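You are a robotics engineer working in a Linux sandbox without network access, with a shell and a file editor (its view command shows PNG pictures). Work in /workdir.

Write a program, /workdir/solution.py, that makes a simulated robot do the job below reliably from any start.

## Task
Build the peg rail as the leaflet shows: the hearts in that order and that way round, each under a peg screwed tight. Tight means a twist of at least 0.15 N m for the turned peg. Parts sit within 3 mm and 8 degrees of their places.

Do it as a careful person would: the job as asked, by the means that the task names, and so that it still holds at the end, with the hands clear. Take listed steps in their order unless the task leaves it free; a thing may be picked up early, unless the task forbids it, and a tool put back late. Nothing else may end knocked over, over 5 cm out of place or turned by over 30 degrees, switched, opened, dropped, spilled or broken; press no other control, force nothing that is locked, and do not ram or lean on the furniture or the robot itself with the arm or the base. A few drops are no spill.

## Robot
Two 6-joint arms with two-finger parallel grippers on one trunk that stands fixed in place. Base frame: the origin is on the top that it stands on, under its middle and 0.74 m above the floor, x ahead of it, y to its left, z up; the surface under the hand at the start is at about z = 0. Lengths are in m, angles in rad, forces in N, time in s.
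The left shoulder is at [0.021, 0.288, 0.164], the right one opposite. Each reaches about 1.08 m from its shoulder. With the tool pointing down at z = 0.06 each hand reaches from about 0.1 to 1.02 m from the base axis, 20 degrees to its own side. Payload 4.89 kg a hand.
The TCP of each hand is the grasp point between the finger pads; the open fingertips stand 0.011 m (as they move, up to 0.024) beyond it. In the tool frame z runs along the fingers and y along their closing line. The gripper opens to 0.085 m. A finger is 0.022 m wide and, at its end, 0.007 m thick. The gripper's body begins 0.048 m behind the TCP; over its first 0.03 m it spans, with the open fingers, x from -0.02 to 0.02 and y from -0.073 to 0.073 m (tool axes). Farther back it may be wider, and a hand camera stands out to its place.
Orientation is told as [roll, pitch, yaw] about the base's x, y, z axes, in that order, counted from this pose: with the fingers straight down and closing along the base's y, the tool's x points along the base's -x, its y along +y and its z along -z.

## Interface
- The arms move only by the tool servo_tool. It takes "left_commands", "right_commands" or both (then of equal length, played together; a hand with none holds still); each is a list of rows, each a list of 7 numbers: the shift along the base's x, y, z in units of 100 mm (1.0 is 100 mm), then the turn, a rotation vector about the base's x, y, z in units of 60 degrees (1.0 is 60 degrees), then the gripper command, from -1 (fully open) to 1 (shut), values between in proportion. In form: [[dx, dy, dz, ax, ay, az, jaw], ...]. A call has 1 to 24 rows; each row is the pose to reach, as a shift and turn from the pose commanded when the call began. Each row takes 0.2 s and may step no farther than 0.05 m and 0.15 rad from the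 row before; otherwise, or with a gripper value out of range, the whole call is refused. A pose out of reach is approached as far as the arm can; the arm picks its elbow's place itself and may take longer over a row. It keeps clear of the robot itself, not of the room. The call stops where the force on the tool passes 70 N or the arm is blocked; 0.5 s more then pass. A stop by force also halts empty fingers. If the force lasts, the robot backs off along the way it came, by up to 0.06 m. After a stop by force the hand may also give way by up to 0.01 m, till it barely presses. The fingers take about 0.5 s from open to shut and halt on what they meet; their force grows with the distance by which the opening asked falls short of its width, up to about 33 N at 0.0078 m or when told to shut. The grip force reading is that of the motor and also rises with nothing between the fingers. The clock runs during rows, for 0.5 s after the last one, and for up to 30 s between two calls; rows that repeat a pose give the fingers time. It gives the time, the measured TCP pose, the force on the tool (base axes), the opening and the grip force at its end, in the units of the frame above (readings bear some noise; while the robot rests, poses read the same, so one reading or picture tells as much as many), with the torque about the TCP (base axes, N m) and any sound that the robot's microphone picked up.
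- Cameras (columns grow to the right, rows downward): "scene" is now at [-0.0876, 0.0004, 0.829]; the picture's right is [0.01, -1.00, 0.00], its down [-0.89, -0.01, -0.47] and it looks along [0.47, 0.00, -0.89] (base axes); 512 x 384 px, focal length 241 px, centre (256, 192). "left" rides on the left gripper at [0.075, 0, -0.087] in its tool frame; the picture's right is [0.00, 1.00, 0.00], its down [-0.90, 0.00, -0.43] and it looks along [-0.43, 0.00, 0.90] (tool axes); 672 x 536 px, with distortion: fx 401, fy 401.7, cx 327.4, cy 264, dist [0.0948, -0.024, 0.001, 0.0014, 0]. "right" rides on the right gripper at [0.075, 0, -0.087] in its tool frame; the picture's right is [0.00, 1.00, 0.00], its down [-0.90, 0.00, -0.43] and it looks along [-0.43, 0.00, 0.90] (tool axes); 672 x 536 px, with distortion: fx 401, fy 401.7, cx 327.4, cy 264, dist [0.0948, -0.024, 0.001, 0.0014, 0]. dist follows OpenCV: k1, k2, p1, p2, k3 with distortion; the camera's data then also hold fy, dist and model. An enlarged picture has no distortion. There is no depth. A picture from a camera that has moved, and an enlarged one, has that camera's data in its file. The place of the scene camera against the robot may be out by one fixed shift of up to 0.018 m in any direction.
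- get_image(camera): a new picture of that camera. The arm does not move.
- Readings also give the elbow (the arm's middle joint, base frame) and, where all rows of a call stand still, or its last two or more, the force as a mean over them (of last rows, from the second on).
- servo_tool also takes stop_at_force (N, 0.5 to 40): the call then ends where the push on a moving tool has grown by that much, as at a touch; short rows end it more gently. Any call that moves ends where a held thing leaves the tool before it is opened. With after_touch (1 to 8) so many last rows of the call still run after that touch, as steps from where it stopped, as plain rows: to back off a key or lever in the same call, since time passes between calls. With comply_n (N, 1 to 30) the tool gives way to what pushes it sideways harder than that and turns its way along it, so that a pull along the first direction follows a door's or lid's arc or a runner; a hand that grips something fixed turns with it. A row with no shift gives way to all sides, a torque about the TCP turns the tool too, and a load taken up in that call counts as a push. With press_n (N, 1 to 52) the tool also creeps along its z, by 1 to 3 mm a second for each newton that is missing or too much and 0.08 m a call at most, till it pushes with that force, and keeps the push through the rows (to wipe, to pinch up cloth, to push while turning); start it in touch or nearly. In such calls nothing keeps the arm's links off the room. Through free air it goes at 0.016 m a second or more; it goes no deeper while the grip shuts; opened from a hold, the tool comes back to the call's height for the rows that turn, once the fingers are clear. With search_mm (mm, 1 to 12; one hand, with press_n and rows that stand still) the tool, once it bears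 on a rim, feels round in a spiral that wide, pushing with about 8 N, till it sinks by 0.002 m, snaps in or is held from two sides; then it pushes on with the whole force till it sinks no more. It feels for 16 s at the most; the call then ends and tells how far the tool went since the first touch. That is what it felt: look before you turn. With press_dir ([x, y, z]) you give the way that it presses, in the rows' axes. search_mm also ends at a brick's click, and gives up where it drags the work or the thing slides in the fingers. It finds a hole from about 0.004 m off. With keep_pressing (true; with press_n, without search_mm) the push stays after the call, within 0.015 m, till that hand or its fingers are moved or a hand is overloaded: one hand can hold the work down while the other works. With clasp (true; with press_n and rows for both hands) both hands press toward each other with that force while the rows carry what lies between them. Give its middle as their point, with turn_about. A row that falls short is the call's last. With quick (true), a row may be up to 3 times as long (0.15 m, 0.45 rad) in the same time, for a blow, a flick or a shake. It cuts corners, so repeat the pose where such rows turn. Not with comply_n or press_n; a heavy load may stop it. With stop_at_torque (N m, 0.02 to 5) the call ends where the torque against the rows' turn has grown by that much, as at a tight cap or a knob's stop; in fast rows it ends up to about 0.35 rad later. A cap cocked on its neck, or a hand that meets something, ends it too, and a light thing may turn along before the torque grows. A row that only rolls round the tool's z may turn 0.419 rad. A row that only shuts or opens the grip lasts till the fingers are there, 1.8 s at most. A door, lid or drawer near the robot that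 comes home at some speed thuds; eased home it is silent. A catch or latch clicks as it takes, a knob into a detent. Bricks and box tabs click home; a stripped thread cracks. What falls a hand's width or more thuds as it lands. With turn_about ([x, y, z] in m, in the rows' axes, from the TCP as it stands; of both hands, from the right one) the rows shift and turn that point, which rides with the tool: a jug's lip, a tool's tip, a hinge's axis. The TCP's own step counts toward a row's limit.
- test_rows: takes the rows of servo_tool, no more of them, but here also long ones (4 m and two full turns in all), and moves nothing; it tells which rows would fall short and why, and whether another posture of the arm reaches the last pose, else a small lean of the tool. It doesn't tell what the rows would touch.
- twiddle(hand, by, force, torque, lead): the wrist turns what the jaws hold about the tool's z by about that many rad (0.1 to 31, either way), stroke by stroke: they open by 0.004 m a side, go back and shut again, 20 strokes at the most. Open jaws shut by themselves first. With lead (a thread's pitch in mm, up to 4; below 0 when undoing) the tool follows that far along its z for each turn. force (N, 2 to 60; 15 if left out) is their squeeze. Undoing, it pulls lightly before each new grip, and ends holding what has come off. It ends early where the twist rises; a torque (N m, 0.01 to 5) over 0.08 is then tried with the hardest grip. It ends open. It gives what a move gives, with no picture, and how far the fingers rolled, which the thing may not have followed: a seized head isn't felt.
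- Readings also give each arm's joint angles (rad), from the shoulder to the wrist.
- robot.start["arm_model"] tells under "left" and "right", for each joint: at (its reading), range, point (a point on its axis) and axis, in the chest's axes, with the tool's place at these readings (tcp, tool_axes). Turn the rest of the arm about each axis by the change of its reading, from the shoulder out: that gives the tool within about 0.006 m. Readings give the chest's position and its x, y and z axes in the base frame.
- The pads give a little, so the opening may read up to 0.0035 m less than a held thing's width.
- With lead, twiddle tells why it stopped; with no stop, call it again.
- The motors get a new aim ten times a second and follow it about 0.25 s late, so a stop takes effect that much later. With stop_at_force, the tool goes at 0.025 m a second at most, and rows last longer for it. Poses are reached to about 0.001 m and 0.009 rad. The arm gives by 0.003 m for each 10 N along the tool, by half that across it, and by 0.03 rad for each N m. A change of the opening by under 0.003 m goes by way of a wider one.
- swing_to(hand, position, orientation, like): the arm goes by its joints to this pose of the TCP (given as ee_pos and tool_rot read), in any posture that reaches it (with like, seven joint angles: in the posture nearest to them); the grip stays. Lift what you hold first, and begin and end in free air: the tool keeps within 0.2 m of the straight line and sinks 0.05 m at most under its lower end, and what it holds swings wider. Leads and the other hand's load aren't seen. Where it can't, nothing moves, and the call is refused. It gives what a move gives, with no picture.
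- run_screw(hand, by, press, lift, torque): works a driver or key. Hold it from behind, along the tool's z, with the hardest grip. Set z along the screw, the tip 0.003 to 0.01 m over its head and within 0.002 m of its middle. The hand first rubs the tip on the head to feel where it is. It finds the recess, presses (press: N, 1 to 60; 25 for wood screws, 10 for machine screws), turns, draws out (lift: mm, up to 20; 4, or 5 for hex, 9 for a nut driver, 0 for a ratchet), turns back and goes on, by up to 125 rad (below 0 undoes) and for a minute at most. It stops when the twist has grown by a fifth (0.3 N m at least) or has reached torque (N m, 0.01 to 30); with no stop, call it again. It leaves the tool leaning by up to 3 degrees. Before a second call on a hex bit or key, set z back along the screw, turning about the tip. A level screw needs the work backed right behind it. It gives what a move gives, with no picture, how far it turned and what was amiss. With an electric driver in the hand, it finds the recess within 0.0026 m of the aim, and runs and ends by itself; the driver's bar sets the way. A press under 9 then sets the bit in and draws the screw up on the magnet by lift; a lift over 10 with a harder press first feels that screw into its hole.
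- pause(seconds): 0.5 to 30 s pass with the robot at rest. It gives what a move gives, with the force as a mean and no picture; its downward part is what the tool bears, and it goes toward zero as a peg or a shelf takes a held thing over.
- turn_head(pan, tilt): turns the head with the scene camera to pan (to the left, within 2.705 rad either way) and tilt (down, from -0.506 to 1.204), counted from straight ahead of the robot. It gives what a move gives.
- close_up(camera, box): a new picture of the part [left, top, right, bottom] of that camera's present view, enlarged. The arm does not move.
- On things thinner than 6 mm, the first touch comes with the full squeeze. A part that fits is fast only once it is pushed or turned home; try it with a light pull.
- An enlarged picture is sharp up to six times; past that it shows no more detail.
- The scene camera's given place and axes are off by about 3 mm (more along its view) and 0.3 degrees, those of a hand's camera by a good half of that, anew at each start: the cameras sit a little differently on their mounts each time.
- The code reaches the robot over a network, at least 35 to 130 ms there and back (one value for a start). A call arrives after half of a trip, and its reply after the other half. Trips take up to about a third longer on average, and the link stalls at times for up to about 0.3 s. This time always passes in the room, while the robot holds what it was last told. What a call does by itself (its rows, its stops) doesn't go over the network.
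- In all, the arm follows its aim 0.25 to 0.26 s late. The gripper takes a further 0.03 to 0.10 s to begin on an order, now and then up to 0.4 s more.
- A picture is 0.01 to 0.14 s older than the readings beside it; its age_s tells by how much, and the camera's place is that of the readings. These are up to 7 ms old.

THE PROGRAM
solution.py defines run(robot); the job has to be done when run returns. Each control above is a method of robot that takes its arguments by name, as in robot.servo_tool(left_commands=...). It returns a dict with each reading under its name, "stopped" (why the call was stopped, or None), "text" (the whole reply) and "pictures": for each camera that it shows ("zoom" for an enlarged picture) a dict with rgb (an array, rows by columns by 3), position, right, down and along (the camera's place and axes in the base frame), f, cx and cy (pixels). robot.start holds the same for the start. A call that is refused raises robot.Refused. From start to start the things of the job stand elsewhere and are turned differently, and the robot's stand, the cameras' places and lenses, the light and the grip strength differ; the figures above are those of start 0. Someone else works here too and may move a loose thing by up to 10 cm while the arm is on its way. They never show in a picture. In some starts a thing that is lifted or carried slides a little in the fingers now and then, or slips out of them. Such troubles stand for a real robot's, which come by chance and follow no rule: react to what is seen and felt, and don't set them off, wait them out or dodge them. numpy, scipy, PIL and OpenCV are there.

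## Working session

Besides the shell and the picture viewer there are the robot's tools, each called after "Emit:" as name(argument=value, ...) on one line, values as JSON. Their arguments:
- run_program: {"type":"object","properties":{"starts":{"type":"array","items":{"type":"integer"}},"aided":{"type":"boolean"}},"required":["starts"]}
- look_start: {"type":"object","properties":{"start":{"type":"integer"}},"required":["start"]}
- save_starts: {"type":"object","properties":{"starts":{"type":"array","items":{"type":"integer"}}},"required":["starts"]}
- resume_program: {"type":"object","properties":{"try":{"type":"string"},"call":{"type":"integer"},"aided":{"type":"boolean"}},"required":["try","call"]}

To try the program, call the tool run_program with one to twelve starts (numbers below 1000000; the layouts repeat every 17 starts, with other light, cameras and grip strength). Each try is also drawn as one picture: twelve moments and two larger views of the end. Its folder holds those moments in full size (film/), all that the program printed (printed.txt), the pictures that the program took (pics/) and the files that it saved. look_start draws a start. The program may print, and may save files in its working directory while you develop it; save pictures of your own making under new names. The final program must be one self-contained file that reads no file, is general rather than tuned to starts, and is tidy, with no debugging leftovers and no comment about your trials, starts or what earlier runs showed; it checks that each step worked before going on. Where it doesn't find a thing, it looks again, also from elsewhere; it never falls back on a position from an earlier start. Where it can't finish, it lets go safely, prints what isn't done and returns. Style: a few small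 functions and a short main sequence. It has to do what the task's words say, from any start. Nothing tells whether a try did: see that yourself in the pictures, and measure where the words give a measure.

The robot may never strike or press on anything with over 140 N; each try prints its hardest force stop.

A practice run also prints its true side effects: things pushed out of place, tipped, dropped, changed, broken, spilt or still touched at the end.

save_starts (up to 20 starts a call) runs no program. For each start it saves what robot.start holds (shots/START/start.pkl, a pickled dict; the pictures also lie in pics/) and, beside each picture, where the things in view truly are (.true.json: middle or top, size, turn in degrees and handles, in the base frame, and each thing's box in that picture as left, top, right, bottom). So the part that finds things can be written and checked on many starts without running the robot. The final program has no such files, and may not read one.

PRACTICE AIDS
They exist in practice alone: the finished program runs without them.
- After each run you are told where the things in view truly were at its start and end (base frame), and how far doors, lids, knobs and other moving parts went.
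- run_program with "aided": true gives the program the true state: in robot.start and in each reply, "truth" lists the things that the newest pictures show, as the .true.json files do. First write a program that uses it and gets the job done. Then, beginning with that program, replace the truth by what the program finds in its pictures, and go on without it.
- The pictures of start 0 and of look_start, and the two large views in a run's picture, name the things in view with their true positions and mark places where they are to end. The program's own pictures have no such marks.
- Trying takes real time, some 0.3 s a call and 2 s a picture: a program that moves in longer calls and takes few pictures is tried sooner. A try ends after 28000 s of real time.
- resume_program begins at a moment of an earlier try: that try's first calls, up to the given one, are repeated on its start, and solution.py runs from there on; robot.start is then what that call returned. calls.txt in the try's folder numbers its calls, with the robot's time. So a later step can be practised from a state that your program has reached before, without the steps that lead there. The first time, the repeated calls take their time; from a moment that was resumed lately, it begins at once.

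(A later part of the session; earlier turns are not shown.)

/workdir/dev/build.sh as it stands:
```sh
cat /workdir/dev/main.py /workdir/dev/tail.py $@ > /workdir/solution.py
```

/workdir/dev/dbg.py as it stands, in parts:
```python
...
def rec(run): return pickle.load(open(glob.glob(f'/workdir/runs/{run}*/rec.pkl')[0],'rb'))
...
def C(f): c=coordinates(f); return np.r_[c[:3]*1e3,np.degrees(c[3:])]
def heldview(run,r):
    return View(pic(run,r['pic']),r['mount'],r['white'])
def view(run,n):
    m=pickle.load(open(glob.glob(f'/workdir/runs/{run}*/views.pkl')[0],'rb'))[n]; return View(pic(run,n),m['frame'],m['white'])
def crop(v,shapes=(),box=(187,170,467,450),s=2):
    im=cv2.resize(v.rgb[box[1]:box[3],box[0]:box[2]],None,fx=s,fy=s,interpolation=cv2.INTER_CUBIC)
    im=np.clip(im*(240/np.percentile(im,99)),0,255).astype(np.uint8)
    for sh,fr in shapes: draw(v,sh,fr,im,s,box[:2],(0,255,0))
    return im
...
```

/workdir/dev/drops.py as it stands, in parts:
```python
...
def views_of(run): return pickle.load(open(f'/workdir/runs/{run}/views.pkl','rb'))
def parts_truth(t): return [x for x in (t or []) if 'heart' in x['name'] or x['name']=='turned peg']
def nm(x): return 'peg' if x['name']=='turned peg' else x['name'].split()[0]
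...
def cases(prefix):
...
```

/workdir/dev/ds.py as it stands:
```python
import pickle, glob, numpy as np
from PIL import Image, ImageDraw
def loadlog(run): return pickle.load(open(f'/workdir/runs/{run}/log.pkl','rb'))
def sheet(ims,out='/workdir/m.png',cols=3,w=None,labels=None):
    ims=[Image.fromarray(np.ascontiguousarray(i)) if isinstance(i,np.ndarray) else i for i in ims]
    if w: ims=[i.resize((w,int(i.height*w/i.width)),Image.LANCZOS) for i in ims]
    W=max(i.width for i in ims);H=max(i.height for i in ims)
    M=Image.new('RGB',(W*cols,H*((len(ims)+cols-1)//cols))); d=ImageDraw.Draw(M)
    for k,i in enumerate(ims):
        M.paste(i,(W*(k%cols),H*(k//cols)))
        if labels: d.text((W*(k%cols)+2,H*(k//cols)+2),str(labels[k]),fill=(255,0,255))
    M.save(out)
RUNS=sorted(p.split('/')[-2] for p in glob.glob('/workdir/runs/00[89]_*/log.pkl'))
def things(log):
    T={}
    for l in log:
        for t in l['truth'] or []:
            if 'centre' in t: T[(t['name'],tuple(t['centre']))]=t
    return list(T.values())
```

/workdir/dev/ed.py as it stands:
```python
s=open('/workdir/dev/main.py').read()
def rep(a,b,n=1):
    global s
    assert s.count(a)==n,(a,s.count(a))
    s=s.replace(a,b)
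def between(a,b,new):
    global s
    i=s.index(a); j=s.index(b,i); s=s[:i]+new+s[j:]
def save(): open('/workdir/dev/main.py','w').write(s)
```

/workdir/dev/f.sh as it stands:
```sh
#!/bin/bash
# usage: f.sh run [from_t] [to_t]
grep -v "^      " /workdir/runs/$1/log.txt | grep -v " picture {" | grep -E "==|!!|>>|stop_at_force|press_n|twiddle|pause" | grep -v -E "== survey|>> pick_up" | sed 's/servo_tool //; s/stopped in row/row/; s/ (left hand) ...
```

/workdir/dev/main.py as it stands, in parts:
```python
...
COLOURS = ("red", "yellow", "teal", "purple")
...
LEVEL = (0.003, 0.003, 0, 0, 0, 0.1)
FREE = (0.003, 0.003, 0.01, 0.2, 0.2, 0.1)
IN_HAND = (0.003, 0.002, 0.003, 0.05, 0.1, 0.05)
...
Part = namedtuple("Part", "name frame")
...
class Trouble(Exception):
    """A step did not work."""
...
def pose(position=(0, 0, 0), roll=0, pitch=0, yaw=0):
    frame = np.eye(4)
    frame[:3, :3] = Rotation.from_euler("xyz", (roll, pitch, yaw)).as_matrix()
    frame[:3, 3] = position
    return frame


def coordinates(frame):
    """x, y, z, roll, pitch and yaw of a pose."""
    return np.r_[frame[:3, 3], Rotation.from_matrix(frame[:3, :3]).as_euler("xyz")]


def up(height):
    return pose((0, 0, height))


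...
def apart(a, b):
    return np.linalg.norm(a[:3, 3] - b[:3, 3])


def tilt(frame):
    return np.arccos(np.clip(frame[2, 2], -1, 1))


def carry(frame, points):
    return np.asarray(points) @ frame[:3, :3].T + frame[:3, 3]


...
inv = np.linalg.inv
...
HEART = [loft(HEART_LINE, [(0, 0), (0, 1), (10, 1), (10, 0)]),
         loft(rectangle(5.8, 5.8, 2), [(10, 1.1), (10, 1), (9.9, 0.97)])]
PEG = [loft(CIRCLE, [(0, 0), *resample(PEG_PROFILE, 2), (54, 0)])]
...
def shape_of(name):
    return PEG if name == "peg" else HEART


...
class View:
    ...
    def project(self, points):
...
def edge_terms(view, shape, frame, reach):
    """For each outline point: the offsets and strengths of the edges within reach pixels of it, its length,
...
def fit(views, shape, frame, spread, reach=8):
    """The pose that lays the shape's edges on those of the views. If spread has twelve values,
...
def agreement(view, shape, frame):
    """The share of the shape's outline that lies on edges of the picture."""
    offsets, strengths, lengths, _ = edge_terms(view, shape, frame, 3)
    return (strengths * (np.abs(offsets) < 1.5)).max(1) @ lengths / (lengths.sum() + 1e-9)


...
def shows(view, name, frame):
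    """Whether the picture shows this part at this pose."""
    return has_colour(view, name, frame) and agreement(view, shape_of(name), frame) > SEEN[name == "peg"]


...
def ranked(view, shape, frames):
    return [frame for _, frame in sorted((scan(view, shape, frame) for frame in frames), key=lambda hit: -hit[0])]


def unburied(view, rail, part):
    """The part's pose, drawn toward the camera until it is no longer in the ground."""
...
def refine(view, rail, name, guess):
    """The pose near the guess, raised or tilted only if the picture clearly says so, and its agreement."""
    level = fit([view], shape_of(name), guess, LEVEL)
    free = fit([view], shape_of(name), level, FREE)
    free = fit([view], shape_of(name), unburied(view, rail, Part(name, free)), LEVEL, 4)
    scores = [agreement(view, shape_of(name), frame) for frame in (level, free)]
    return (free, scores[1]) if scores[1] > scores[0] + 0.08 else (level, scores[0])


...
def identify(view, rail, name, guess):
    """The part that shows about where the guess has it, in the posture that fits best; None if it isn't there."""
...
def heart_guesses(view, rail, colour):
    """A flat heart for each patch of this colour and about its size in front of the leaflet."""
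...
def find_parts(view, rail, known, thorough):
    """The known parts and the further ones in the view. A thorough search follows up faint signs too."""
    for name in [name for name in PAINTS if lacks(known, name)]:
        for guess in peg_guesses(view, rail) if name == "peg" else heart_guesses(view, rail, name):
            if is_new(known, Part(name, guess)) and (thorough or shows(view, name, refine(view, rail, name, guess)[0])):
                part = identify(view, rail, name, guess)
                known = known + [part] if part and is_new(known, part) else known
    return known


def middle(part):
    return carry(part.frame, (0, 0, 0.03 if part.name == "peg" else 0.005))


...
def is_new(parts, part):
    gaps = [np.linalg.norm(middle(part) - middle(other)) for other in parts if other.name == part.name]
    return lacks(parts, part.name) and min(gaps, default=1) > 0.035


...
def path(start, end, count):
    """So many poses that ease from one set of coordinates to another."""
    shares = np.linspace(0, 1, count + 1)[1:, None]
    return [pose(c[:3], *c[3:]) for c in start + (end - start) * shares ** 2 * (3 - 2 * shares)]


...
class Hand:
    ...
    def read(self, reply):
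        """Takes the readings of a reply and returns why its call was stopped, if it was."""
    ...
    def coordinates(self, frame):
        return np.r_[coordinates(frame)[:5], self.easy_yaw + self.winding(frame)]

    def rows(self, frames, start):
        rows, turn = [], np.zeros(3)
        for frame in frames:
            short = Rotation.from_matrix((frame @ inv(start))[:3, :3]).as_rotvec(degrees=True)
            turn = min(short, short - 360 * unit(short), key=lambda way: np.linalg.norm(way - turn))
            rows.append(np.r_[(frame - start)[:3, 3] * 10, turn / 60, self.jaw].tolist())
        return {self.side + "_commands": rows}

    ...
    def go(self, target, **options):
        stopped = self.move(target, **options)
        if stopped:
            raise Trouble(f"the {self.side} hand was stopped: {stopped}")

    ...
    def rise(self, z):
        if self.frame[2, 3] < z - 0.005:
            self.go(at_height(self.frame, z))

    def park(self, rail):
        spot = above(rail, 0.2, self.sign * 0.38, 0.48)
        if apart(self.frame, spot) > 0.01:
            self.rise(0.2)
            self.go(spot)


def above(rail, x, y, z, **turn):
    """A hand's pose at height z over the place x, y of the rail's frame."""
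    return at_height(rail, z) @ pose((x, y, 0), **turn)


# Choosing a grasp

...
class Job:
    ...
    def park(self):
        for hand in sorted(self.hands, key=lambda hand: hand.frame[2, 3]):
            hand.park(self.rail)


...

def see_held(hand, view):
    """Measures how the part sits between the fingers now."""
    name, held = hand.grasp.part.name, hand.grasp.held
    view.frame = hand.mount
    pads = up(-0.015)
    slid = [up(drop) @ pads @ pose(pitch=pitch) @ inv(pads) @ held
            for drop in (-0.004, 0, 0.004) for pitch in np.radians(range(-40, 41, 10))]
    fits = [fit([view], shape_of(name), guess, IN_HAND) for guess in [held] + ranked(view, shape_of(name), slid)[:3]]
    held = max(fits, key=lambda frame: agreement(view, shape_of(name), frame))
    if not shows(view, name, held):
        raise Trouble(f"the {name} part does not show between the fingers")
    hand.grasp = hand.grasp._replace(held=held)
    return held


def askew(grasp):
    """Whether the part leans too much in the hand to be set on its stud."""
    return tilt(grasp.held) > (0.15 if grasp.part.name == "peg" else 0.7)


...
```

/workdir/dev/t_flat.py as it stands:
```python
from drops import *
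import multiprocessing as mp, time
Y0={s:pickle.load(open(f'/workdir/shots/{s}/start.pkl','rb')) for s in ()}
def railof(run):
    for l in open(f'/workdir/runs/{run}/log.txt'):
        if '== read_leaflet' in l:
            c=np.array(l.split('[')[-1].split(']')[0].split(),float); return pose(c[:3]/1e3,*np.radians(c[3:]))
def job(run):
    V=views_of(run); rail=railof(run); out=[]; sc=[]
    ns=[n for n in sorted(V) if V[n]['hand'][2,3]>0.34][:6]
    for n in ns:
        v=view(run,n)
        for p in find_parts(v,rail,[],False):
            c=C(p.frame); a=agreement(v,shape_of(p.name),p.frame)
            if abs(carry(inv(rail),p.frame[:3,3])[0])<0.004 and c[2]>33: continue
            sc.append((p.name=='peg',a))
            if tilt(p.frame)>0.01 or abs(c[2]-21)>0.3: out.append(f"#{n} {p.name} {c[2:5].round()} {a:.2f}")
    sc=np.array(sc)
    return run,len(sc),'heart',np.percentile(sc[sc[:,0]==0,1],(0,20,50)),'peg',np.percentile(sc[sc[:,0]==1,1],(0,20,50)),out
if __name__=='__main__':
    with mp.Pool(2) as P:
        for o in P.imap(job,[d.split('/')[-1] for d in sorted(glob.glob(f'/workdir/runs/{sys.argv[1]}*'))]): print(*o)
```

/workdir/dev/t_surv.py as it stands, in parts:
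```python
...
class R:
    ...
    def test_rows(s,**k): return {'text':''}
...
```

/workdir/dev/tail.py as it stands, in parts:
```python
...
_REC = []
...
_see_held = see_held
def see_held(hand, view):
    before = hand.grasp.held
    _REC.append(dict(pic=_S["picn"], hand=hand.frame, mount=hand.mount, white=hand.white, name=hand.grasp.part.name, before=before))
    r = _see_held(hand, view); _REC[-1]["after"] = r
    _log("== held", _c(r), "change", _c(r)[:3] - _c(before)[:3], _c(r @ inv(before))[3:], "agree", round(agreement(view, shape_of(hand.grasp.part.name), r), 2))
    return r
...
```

```bash
cd /workdir/dev; cat > t_crit.py <<'E'
from t_flat import *
def mt(view,shape,frame):
    offsets, strengths, lengths, _ = edge_terms(view, shape, frame, 3)
    return (strengths * (np.abs(offsets) < 1.5)).max(1) @ lengths, lengths.sum()
def both(v,rail,name,g):
    level = fit([v], HEART, g, LEVEL); free = fit([v], HEART, level, FREE)
    free = fit([v], HEART, unburied(v, rail, Part(name, free)), LEVEL, 4)
    return mt(v,HEART,level),mt(v,HEART,free),np.degrees(tilt(free))
def j1(run):
    V=views_of(run); rail=railof(run); o=[]
    for n in [n for n in sorted(V) if V[n]['hand'][2,3]>0.34][:2]:
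        v=view(run,n)
        for c in COLOURS:
            for g in heart_guesses(v,rail,c):
                l,f,t=both(v,rail,c,g)
                if l[0]/l[1]>0.5: o.append((l[0]/l[1],f[0]/f[1],f[0]/l[0],t))
    return o
def j2(a):
    s,n=a; v=view(s['run'],n)
    for g in heart_guesses(v,s['rail'],s['name']):
        if np.linalg.norm(g[:2,3]-s['c'][:2])<0.03:
            l,f,t=both(v,s['rail'],s['name'],g); return np.array((l[0]/l[1],f[0]/f[1],f[0]/l[0],t,min(s['x']['tilt'],180-s['x']['tilt']),s['c'][2]*1e3))
if __name__=='__main__':
    with mp.Pool(2) as P:
        A=np.array(sum(P.map(j1,[d.split('/')[-1] for d in sorted(glob.glob('/workdir/runs/018_*'))]),[]))
        print(len(A)); print(A[np.argsort(A[:,0]-A[:,1])[:6]]); print(A[np.argsort(-A[:,2])[:4]])
        for o in P.map(j2,[(s,n) for s in cases('017_') if s['name']!='peg' for n in s['views'][:2]]): print(o)
E
python3 t_crit.py; grep -h "== look_closely" /workdir/runs/018*/log.txt | awk '{print $NF, $(NF-1)}' | awk '{print $2}' | sort -n | tail -8 | tr '\n' ' '
```

```text
68
[[ 0.68  0.81  1.21 13.03]
 [ 0.62  0.73  1.16  8.55]
 [ 0.72  0.8   1.06 11.18]
 [ 0.71  0.77  1.05 10.57]
 [ 0.66  0.71  1.03 13.62]
 [ 0.71  0.76  1.04 10.13]]
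[[ 0.68  0.81  1.21 13.03]
 [ 0.62  0.73  1.16  8.55]
 [ 0.73  0.75  1.06  2.55]
 [ 0.72  0.8   1.06 11.18]]
[ 0.53  0.7   1.26 22.37 24.   37.  ]
[ 0.43  0.7   1.58 21.96 24.   37.  ]
[ 0.54  0.7   1.23 21.15 23.   37.  ]
[ 0.49  0.7   1.39 20.96 23.   37.  ]
[ 0.59  0.67  1.1  12.55 14.   32.  ]
[ 0.54  0.71  1.31 12.58 14.   32.  ]
[ 0.63  0.62  0.93 18.34  8.   49.  ]
[ 0.61  0.63  1.02  9.27  8.   49.  ]
[ 0.28  0.28  0.98  2.07 90.   53.  ]
[ 0.39  0.39  1.05  1.95 90.   53.  ]
[ 0.53  0.53  0.99  3.39  0.   42.  ]
[ 0.74  0.74  1.02  4.21  0.   42.  ]
[ 0.54  0.58  1.13 20.09 21.   51.  ]
[ 0.47  0.63  1.39 27.95 21.   51.  ]
[ 0.58  0.62  1.14 21.66 23.   36.  ]
[ 0.56  0.73  1.37 22.53 23.   36.  ]
[ 0.59  0.54  0.93  5.84 27.   33.  ]
[ 0.37  0.55  1.38 27.01 27.   33.  ]
None
[ 0.68  0.7   1.06  3.7  12.   48.  ]
[ 0.6   0.73  1.13 23.23 25.   32.  ]
[ 0.45  0.63  1.31 23.51 25.   32.  ]
[ 0.71  0.84  1.23 31.96 35.   51.  ]
None
0.02 0.02 0.04 0.056 0.065 0.077 0.14 0.163 
```

```bash
cd /workdir/dev; sed -i 's/scores\[1\] > scores\[0\] + 0.08/scores[1] > scores[0] + 0.1/' main.py; cat > /tmp/x2.py <<'E'

def run(robot):
    st = robot.start
    print([k for k in st if k in ("arm_model", "pictures")])
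    h = Hand.__new__(Hand); h.robot, h.side, h.sign, h.easy_yaw, h.jaw = robot, "right", -1, 0.6, 1.0
    h.read(st)
    target = pose((0.3105, 0.079, 0.13), yaw=np.radians(46.3))
    for n in (4, 8, 21):
        print(n, robot.test_rows(**h.rows(path(h.aim, h.coordinates(target), n), h.frame))["text"][:500])
    r = robot.servo_tool(**h.rows(path(h.aim, h.coordinates(target), 20) + [target], h.frame))
    print(r["text"][:1500])
E
sh build.sh /tmp/x2.py
```

```text
(no output)
```

Emit:
resume_program(try="018_start33", call=107)

```text
start 33: the program ran to its end; ended at 220 s after 4 calls; force stops 0; side effects: pr teal is still touched; picture: runs/019_start33/film.png
truly, at the start (base frame, m): red rail heart middle [0.423, -0.285, 0.026], turned -134.0 degrees; teal rail heart middle [0.252, 0.354, 0.026], turned 174.0 degrees; yellow rail heart middle [0.4, -0.127, 0.026], turned 26.0 degrees; purple rail heart middle [0.438, 0.122, 0.026], turned -33.0 degrees; turned peg middle [0.43, 0.252, 0.048], turned -166.0 degrees; turned peg middle [0.33, 0.313, 0.048], turned 138.0 degrees; turned peg middle [0.236, -0.284, 0.048], turned -177.0 degrees; turned peg middle [0.224, -0.157, 0.048], turned 2.0 degrees; peg rail leaflet middle [0.597, 0.035, 0.133], turned -90.0 degrees; thread spool middle [0.66, -0.515, 0.022], turned 90.0 degrees; tea towel middle [0.357, -0.45, 0.021], its own corners [[0.471, -0.361, 0.014], [0.468, -0.447, 0.01], [0.261, -0.543, 0.001], [0.388, -0.409, 0.046]], 21% lying open; rail jig board middle [0.35, 0.035, 0.016], turned -90.0 degrees; white rail middle [0.31, 0.035, 0.038], turned -90.0 degrees
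truly, at the end (base frame, m): red rail heart middle [0.31, 0.147, 0.042], turned -90.0 degrees; teal rail heart middle [0.267, 0.278, 0.112], turned -159.0 degrees; yellow rail heart middle [0.4, -0.127, 0.026], turned 26.0 degrees; purple rail heart middle [0.438, 0.122, 0.026], turned -33.0 degrees; turned peg middle [0.43, 0.252, 0.048], turned -166.0 degrees; turned peg middle [0.432, -0.004, 0.048], turned 50.0 degrees; turned peg middle [0.224, -0.157, 0.048], turned 2.0 degrees; white rail middle [0.31, 0.035, 0.038], turned -90.0 degrees; blue sock middle [0.349, 0.495, 0.004], its own corners (two of the hem, then the upper outer ends) [[0.208, 0.533, 0.005], [0.341, 0.43, 0.005], [0.501, 0.502, 0.006], [0.474, 0.552, 0.007]], the middle of its top edge [0.32, 0.5, 0.001], 100% lying open; rail jig board middle [0.35, 0.035, 0.016], turned -90.0 degrees; blue sock middle [0.349, 0.59, 0.004], its own corners (two of the hem, then the upper outer ends) [[0.208, 0.628, 0.005], [0.341, 0.525, 0.005], [0.501, 0.597, 0.006], [0.474, 0.647, 0.007]], the middle of its top edge [0.32, 0.595, 0.001], 100% lying open; art brush middle [0.632, 0.584, 0.126], turned -152.0 degrees; art brush middle [0.643, 0.577, 0.125], turned -155.0 degrees; peg rail leaflet middle [0.597, 0.035, 0.133], turned -90.0 degrees; art brush middle [0.632, 0.602, 0.126], turned 159.0 degrees
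['pictures', 'arm_model']
4 every row is in reach
8 right hand would fall short: row 3 (row 3: the arm would meet the other arm; short by 0.004 m and 0.017 rad; another posture of the arm reaches the last pose)
21 every row is in reach
t: 219.6
left_ee_pos: [0.5094, 0.4161, 0.4801]
left_tool_rot: [0.002, 0.005, 0.005]
left_ft_force: [-0.6, -0.5, -1.1]
left_wrist_torque: [-0.03, -0.01, -0.01]
left_grip_width: 0.045
left_gripper_force: 0.2
left_joint angles: [-0.293, -0.089, 0.0, 1.307, 1.215, 1.573, -0.288]
left_elbow: [0.0273, 0.4025, 0.5876]
right_ee_pos: [0.2651, 0.2724, 0.1308]
right_tool_rot: [-0.003, 0.0, -0.394]
right_ft_force: [0.2, -0.1, -0.3]
right_wrist_torque: [-0.01, 0.03, -0.02]
right_grip_width: 0.0446
right_gripper_force: 28.3
right_joint angles: [1.096, 0.611, 0.0, 1.321, 1.929, 1.571, 1.491]
right_elbow: [0.1646, -0.1995, 0.5128]
right hand out of reach, approached as far as the arm can: row 8 (row 8: the arm would meet the other arm; short by 0.019 m and 0.105 rad)
right joints allow a turn about the tool's z of: [1.571, 0.0]
chest position: [0.0, 0.0001, 0.164]
chest axes: [[1.0, -0.0001, 0.0], [0.0001, 1.0, 0.0], [0.0, 0.0, 1.0]]
head pan, tilt: [0.054, 1.047]
```

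```bash
cd /workdir; dev/f.sh 018_start37 200 330 | cut -c1-170; echo; dev/f.sh 018_start37 985 1060 | cut -c1-170 | grep -v "^.*pause"; echo; dev/f.sh 018_start36 815 900 | cut -c1-170
```

```text
[ 207.0] == look_closely yellow [ 228.25 -306.13 21. 0. 0. 78.09] change [-0.01 0.42 0. ] 0.006 (0.1s)
[ 211.3] #122 left 4 {'saf': 5} [ 227.6 -298.9 47.4] [ 0. -14.78 -145.82] F [0.3, 0.6, 0.3] w 0.0552 
[ 222.7] !! lower_onto_stud the left hand was stopped: row 15: the held thing left the tool
[ 222.7] !! set_heart the left hand was stopped: row 15: the held thing left the tool
[ 230.1] >> set_heart
[ 243.3] == choose_grasp right yellow 0.0443 at [ 307.2 -130.57 60.65 0. 0. -74.5 ] held [ 0.95 -5.78 -23.65 0. 0. -44. ] tests 28 (0.4s)
[ 252.5] == look_closely yellow [ 300.85 -131.95 37. 0. 0. -118.5 ] change [-1.03 1.09 0. ] 0.001 (0.1s)
[ 256.8] #144 right 4 {'saf': 5} [ 307.3 -129.7 60.8] [ 0. 0. -74.43] F [0.0, -0.6, 0.8] w 0.0554 
[ 262.0] == held [ 1.4 -5.97 -24.17 -0.27 -0.84 -42.96] change [ 0.94 0.74 -0.27] [-0.78 -0.42 1.12] agree 0.77
[ 263.6] == held [ 1.39 -5.99 -24.19 -0.36 -0.8 -43.04] change [-0.01 -0.01 -0.01] [-0.04 0.09 -0.09] agree 0.75
[ 268.5] #152 right 16 {'saf': 5} [313.4 -98. 59.6] [ 0.8 0.52 -46.7 ] F [0.9, -0.6, 0.5] w 0.0438 row 15: TOUCH
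[ 268.5] == lower_onto_stud -1.68 rail [309.32 -64.81 37. 0. 0. 0.22] (0.4s)
[ 271.0] !! check_seated the yellow part does not sit in its place
[ 271.0] !! set_heart the yellow part does not sit in its place
[ 277.1] >> set_heart
[ 290.1] == choose_grasp right yellow 0.0443 at [ 313.54 -109.51 60.65 0. 0. 47.65] held [ 0.95 5.78 -23.65 0. 0. -136. ] tests 31 (0.3s)
[ 300.8] == look_closely yellow [ 307.35 -100.26 44.36 -0.66 -0.02 -88.93] change [-2.56 4.65 7.36] 0.011 (0.1s)
[ 306.6] == choose_grasp right yellow 0.0443 at [ 311.21 -104.88 67.97 0.46 0.47 47.07] held [ 0.95 5.78 -23.65 0. 0. -136. ] tests 32 (0.3s)
[ 313.6] == look_closely yellow [307.35 -99.83 44.36 -0.66 -0.02 -88.83] change [0. 0.44 0. ] 0.002 (0.1s)
[ 317.9] #179 right 4 {'saf': 5} [ 311.3 -104.6 68.6] [ 0.4 0.52 47.33] F [-0.5, -0.6, 0.3] w 0.0555 
[ 322.1] == held [ 1.59 5.58 -24.8 0.85 -0.18 -135.81] change [ 0.5 -0.46 -0.52] [-0.79 -0.42 -0.05] agree 0.76
[ 323.6] == held [ 1.33 5.62 -24.5 0.65 -0.39 -135.84] change [-0.25 0.03 0.29] [ 0. 0.29 -0.03] agree 0.75
[ 328.6] #187 right 16 {'saf': 5} [ 312.5 -106.8 61.2] [ 0.74 0.23 46.01] F [0.5, -0.3, 0.5] w 0.0442 row 15: TOUCH
[ 328.6] == lower_onto_stud -0.23 rail [309.08 -64.55 37. 0. 0. 0.05] (0.4s)

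[ 994.6] == choose_grasp NONE (1.7s)
[ 994.6] == choose_grasp right peg 0.027 at [ 237.15 -364.05 77.49 0. 30. 29.11] held [ 21.65 0. -52.72 16.1 -25.66 -33.69] tests 113 (1.0s)
[1008.1] == look_closely peg [ 230.37 -366.97 21. 0. 0. -0.75] change [-0.13 0.79 0. ] 0.003 (0.1s)
[1012.4] #428 right 4 {'saf': 5} [ 238.4 -363.9 78.4] [-0.11 30.02 29.11] F [-0.2, 0.1, -0.2] w 0.0451 
[1015.6] !! screw_peg the peg part has to be moved first
[1015.6] >> set_down
[1015.6] == held [ 23.49 -3.31 -54.78 13.9 -28.86 -34.83] change [ 2.18 -4.66 -0.92] [-3.49 -1.59 -2.13] agree 0.63
[1015.6] == free_spot [433.08 -11.76 80.06 4.74 31.46 -57.43] part [429.48 -3.86 21. 0. 0. -90. ] (0.0s)
[1025.5] #435 right 17 {'saf': 5} [433. -11.2 78.1] [ 4.7 31.51 -57.3 ] F [0.5, 0.0, 1.1] w 0.0268 row 13: TOUCH
[1033.3] >> screw_peg
[1046.3] == choose_grasp left peg 0.027 at [ 431.31 -0.89 76.77 0. 0. -119.68] held [ -0. 0. -55.78 0. 0. 120. ] tests 117 (0.2s)
[1056.5] == look_closely peg [430.91 -0.69 21. 0. 0. -0.82] change [-0.4 0.2 0. ] 0.02 (0.1s)

[ 815.5] #295 left 4 {'saf': 5} [228.7 186.5 77.8] [ 0.11 0. -29.51] F [-0.1, -0.2, 0.0] w 0.0453 
[ 818.8] >> start_thread
[ 819.9] #298 pause left {'seconds': 0.6} [227.1 186.7 175.8] [ 0.11 0. -29.51] F [0.16, 0.22, -0.34] w 0.0263 
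[ 826.4] == held [ -0.24 -0.16 -56.87 -0.35 0.11 30.38] change [-0.52 1.63 -0.08] [-0.25 -0.08 0.3 ] agree 0.49
[ 828.1] == held [ -3.38 -0.18 -55.02 0.95 2.35 30.36] change [-3.14 -0.02 1.85] [-0.01 2.59 -0.05] agree 0.45
[ 831.2] #305 left 11 {'saf': 5} [309.7 -2.3 112.5] [ 0.11 -2.69 97.17] F [0.7, 0.1, 0.4] w 0.0263 row 5: TOUCH
[ 831.2] == lower_onto_stud 20.38 rail [309.51 34.42 37. 0. 0. 0.09] (0.5s)
[ 836.1] #306 left 22 {'press_n': 5, 'press_dir': [0, 0, -1]} [309.9 -4.3 112.2] [ 0.92 -2.41 -68.41] F [-0.3, -2.7, 5.8] w 0.0263 
[ 839.3] #307 left 13 {'press_n': 5, 'press_dir': [0, 0, -1]} [309.4 -3.4 112.4] [ 0.4 -2.01 -166.39] F [-0.7, 0.5, 4.0] w 0.0263 
[ 840.5] #308 pause left {'seconds': 0.6} [309.6 -3.1 111.2] [ 0.29 -2.12 -166.39] F [0.79, 1.76, 1.02] w 0.0263 
[ 844.0] #311 pause left {'seconds': 0.6} [308.6 -1.9 114.2] [ 0.4 -2.01 -166.39] F [0.09, -0.21, -0.2] w 0.0263 
[ 844.0] !! start_thread the peg's thread did not take
[ 844.0] !! screw_peg the peg's thread did not take
[ 844.0] >> set_down
[ 845.5] == held [ -2.2 -0.11 -57.17 1.13 2.42 31.48] change [ 1.18 0.07 -2.15] [0.11 0.16 1.11] agree 0.42
[ 845.5] == free_spot [ 429.64 -4.91 78.21 0.3 -2.66 -121.47] part [429.57 -5.39 21. 0. 0. -90. ] (0.0s)
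[ 853.4] #317 left 18 {'saf': 5} [429. -6.1 77.9] [ 0.29 -2.92 -121.58] F [-0.8, -0.6, -0.2] w 0.0263 row 13: TOUCH
[ 863.1] >> screw_peg
[ 876.2] == choose_grasp left peg 0.027 at [430.01 -5.94 76.77 0. 0. -60.52] held [ -0. 0. -55.77 0. 0. 60. ] tests 34 (0.3s)
[ 884.9] == look_closely peg [428.82 -6.83 21. 0. 0. -0.61] change [-1.19 -0.89 0. ] 0.002 (0.5s)
[ 889.6] #336 left 4 {'saf': 5} [428.8 -5.9 77. ] [ -0.11 0. -60.68] F [0.3, 0.7, -0.4] w 0.045 
[ 892.8] >> start_thread
[ 894.0] #339 pause left {'seconds': 0.6} [430.4 -6.6 174. ] [ -0.11 0. -60.68] F [-0.22, 0.02, -0.1] w 0.0267 
```

```bash
cd /workdir/dev; python3 - <<'E'
from dbg import *
run='018_start36'; ims=[]
for r in rec(run):
    if 298<r['pic']<316:
        v=heldview(run,r); ims.append(crop(v,[(PEG,r['after'])],box=(237,215,417,445),s=2)); ims.append(crop(v,box=(237,215,417,445),s=2)); print(r['pic'],C(r['after']))
sheet(ims[::2]+ims[1::2],cols=3)
E
```

```text
301 [ -0.24  -0.16 -56.87  -0.35   0.11  30.38]
303 [ -3.38  -0.18 -55.02   0.95   2.35  30.36]
313 [ -2.2   -0.11 -57.17   1.13   2.42  31.48]
```

View /workdir/m.png

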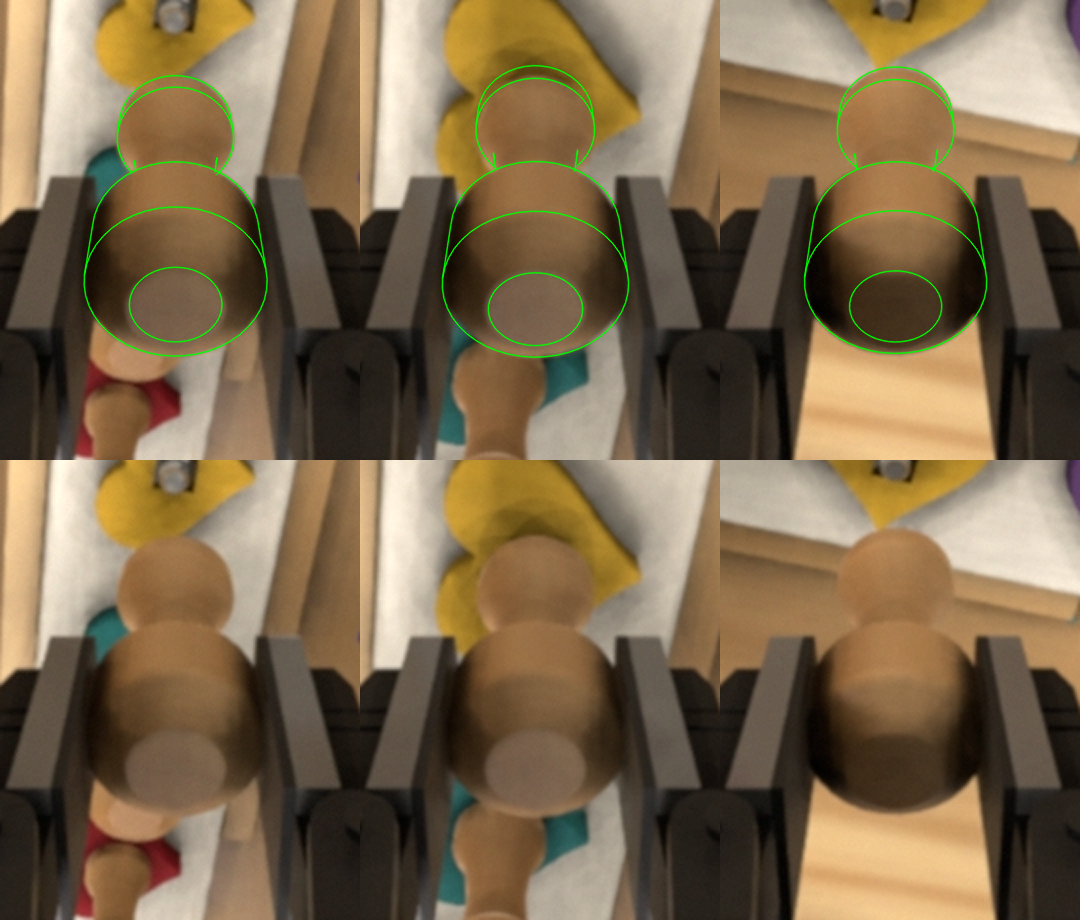

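```bash
cd /workdir/dev; cat > t_held2.py <<'E'
from dbg import *
import multiprocessing as mp
def job(a):
    run,r=a; v=heldview(run,r); sh=shape_of(r['name']); held=r['before']; pads=up(-0.015)
    slid = [up(drop) @ pads @ pose(pitch=pitch) @ inv(pads) @ held for drop in (-0.004, 0, 0.004) for pitch in np.radians(range(-40, 41, 10))]
    F=[fit([v],sh,held,IN_HAND,3),fit([v],sh,held,IN_HAND)]+[fit([v],sh,g,IN_HAND) for g in ranked(v,sh,slid)[:3]]
    A=[agreement(v,sh,f) for f in F]; b=int(np.argmax(A))
    return run[-2:],r['pic'],r['name'],round(agreement(v,sh,held),2),np.array(A),[(C(f)-C(held))[[0,1,2,4]].round(1) for f in (F[0],F[1],F[b])], max(np.abs((F[0]-F[b])[:2,3]).max(),np.abs((F[1]-F[b])[:2,3]).max())
if __name__=='__main__':
    J=[(d.split('/')[-1],r) for p in sys.argv[1:] for d in sorted(glob.glob(f'/workdir/runs/{p}*')) for r in rec(d.split('/')[-1])]
    with mp.Pool(2) as P: R=P.map(job,J)
    print(len(R))
    for r in R:
        if r[-1]>0.0007 or abs(r[5][2][0])>2: print(*r[:5],*r[5])
E
time python3 t_held2.py 016_ 018_
```

```text
254
18 230 peg 0.45 [0.46 0.48 0.48 0.48 0.46] [-0.2 -0.  -0.2  0.2] [-2.2 -0.2 -0.6  3.3] [-2.2 -0.2 -0.6  3.3]
20 176 peg 0.54 [0.55 0.57 0.57 0.57 0.57] [ 0.1 -0.1 -0.4  0.1] [-2.  -0.2 -0.1  2.2] [-2.  -0.2 -0.1  2.2]
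20 260 peg 0.22 [0.37 0.48 0.48 0.48 0.48] [-2.   2.4  5.8 -4. ] [ 0.1  2.5 -0.2  0.1] [ 0.2  2.5 -0.2  0.1]
22 189 peg 0.48 [0.48 0.47 0.47 0.48 0.48] [-0.2  0.  -0.1  0.2] [-0.3  0.  -0.1  0.3] [-2.4 -0.  -0.   2.4]
31 294 peg 0.43 [0.43 0.45 0.45 0.45 0.45] [-0.3 -0.1  0.9 -0.3] [-2.4  0.3 -0.2  3. ] [-2.4  0.3 -0.2  3. ]
35 181 peg 0.52 [0.53 0.49 0.49 0.49 0.43] [-0.2  0.1 -0.1  0.1] [-1.6 -0.2  0.1  0.5] [-0.2  0.1 -0.1  0.1]
35 224 peg 0.51 [0.52 0.5  0.5  0.51 0.52] [-0.4  0.   0.7  0.1] [-2.7 -0.2  1.8  1.2] [-0.4  0.   0.7  0.1]
36 301 peg 0.24 [0.37 0.48 0.48 0.49 0.48] [-1.8  1.8  2.9 -0.9] [-0.6  1.6 -0.   0. ] [-0.5  1.6 -0.1  0.1]
36 303 peg 0.44 [0.46 0.45 0.45 0.44 0.41] [-0.5  0.   1.   0.1] [-3.1 -0.   1.9  2.2] [-0.5  0.   1.   0.1]
36 344 peg 0.44 [0.45 0.42 0.42 0.41 0.45] [-0.4 -0.   0.7  0. ] [-3.1 -0.1  1.6  1.4] [-0.4 -0.   0.7  0. ]
37 431 peg 0.36 [0.54 0.62 0.6  0.62 0.63] [ 0.4 -0.4  2.6 -1.5] [ 2.  -4.6 -0.9 -3. ] [ 2.2 -4.7 -0.9 -3.2]
38 144 yellow 0.24 [0.29 0.41 0.76 0.76 0.76] [-0.5 -0.7  1.7 -4.1] [-2.1  0.8  0.6  5.9] [-4.5 -0.1 -0.3  0.1]
38 171 purple 0.16 [0.19 0.35 0.55 0.78 0.78] [-0.6 -0.2  0.1 -2.4] [ 5.7 -0.5 -6.5 -5.6] [ 6.4 -0.3 -0.2  3.2]
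39 114 yellow 0.24 [0.67 0.77 0.77 0.77 0.78] [-2.8 -0.1  0.5  1.6] [-1.9 -0.6 -0.9  0.5] [-1.8 -0.6 -0.9  0.5]
39 229 peg 0.32 [0.49 0.54 0.54 0.53 0.54] [-1.6  0.6  4.8 -1.6] [-0.5  0.6  2.1  0.3] [-0.5  0.6  2.2  0.3]
39 274 peg 0.38 [0.39 0.42 0.42 0.4  0.43] [-0.1  0.1  0.  -0. ] [-2.7  0.4  0.2  3. ] [-0.1  0.1 -0.  -0. ]
real	0m24.751s
user	0m48.007s
sys	0m0.281s
```

```bash
cd /workdir/dev; python3 - <<'E'
exec(open('ed.py').read())
between("def see_held(hand, view):","def askew(",'''def see_held(hand, view):
    """Measures how the part sits between the fingers now. As shadows have edges too, a slide has to show clearly."""
    name, held = hand.grasp.part.name, hand.grasp.held
    view.frame, shape, pads = hand.mount, shape_of(name), up(-0.015)
    slid = [up(drop) @ pads @ pose(pitch=pitch) @ inv(pads) @ held
            for drop in (-0.004, 0, 0.004) for pitch in np.radians(range(-40, 41, 10))]
    fits = [fit([view], shape, guess, IN_HAND) for guess in [held] + ranked(view, shape, slid)[:3]]
    best = max(fits, key=lambda frame: agreement(view, shape, frame))
    if agreement(view, shape, best) < agreement(view, shape, held) + 0.08:
        best = fit([view], shape, held, IN_HAND, 3)
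    if not shows(view, name, best):
        raise Trouble(f"the {name} part does not show between the fingers")
    hand.grasp = hand.grasp._replace(held=best)


''')
between("    def park(self, rail):","def above(",'''    def park(self, rail):
        """Goes out of the way; if the other arm bars the straight line, farther out round it."""
        spot = above(rail, 0.2, self.sign * 0.38, 0.48)
        if apart(self.frame, spot) > 0.01:
            self.rise(0.2)
            try:
                self.go(spot)
            except Trouble:
                self.go(pose((spot[0, 3] - 0.05, self.frame[1, 3], 0.3), yaw=self.easy_yaw))
                self.go(spot)


''')
rep('''            if is_new(known, Part(name, guess)) and (thorough or shows(view, name, refine(view, rail, name, guess)[0])):
                part = identify(view, rail, name, guess)
                known = known + [part] if part and is_new(known, part) else known
''','''            if not is_new(known, Part(name, guess)):
                continue
            if thorough or shows(view, name, refine(view, rail, name, guess)[0]):
                part = identify(view, rail, name, guess)
                known = known + [part] if part and is_new(known, part) else known
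''')
save()
t=open('tail.py').read()
t=t.replace('r = _see_held(hand, view); _REC[-1]["after"] = r','_see_held(hand, view); r = _REC[-1]["after"] = hand.grasp.held')
open('tail.py','w').write(t)
E
cat > t_id.py <<'E'
from drops import *
import time, multiprocessing as mp
def err(p,T):
    c=carry(p.frame,(0,0,0.027 if p.name=='peg' else 0.005))
    T=[x for x in T if nm(x)==p.name]
    if not T: return 999,0,None
    x=min(T,key=lambda x:np.linalg.norm(c-x['centre'])); t=np.degrees(tilt(p.frame))
    dt=t-x['tilt'] if p.name=='peg' else min(t,180-t)-min(x['tilt'],180-x['tilt'])
    return np.linalg.norm(c-x['centre'])*1e3,dt,x
def job(a):
    i,s,n=a; v=view(s['run'],n); T=parts_truth(views_of(s['run'])[n]['truth']); t=time.process_time()
    far=[Part(c,pose((9,9,9))) for c in COLOURS if c!=s['name']]+[Part('peg',pose((9,9,9)))]*4*(s['name']!='peg')
    F=find_parts(v,s['rail'],far,False); how='q'
    if not any(np.linalg.norm(middle(p)-s['c'])<0.03 for p in F): F=find_parts(v,s['rail'],F,True); how='T'
    o=f"{i} {s['name']} t{s['x']['tilt']} #{n} px{v.project(s['c']).astype(int)} {how}:"
    hit=False
    for p in F[len(far):]:
        e,dt,x=err(p,T); me=np.linalg.norm(middle(p)-s['c'])<0.03; hit|=me
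        if me or e>4: o+=f" [{'*' if me else ''}e{e:.1f} dt{dt:.0f} a{agreement(v,shape_of(p.name),p.frame):.2f}]"
    return o+('' if hit else ' MISSED')+f" {time.process_time()-t:.0f}s"
if __name__=='__main__':
    CS=cases(sys.argv[1])
    with mp.Pool(2) as P:
        for o in P.imap(job,[(i,s,n) for i,s in enumerate(CS) for n in s['views'][:2]]): print(o)
E
awk 'length>120{print FILENAME": "FNR": "length}' main.py; sh build.sh xdrop.py
```

```text
(no output)
```

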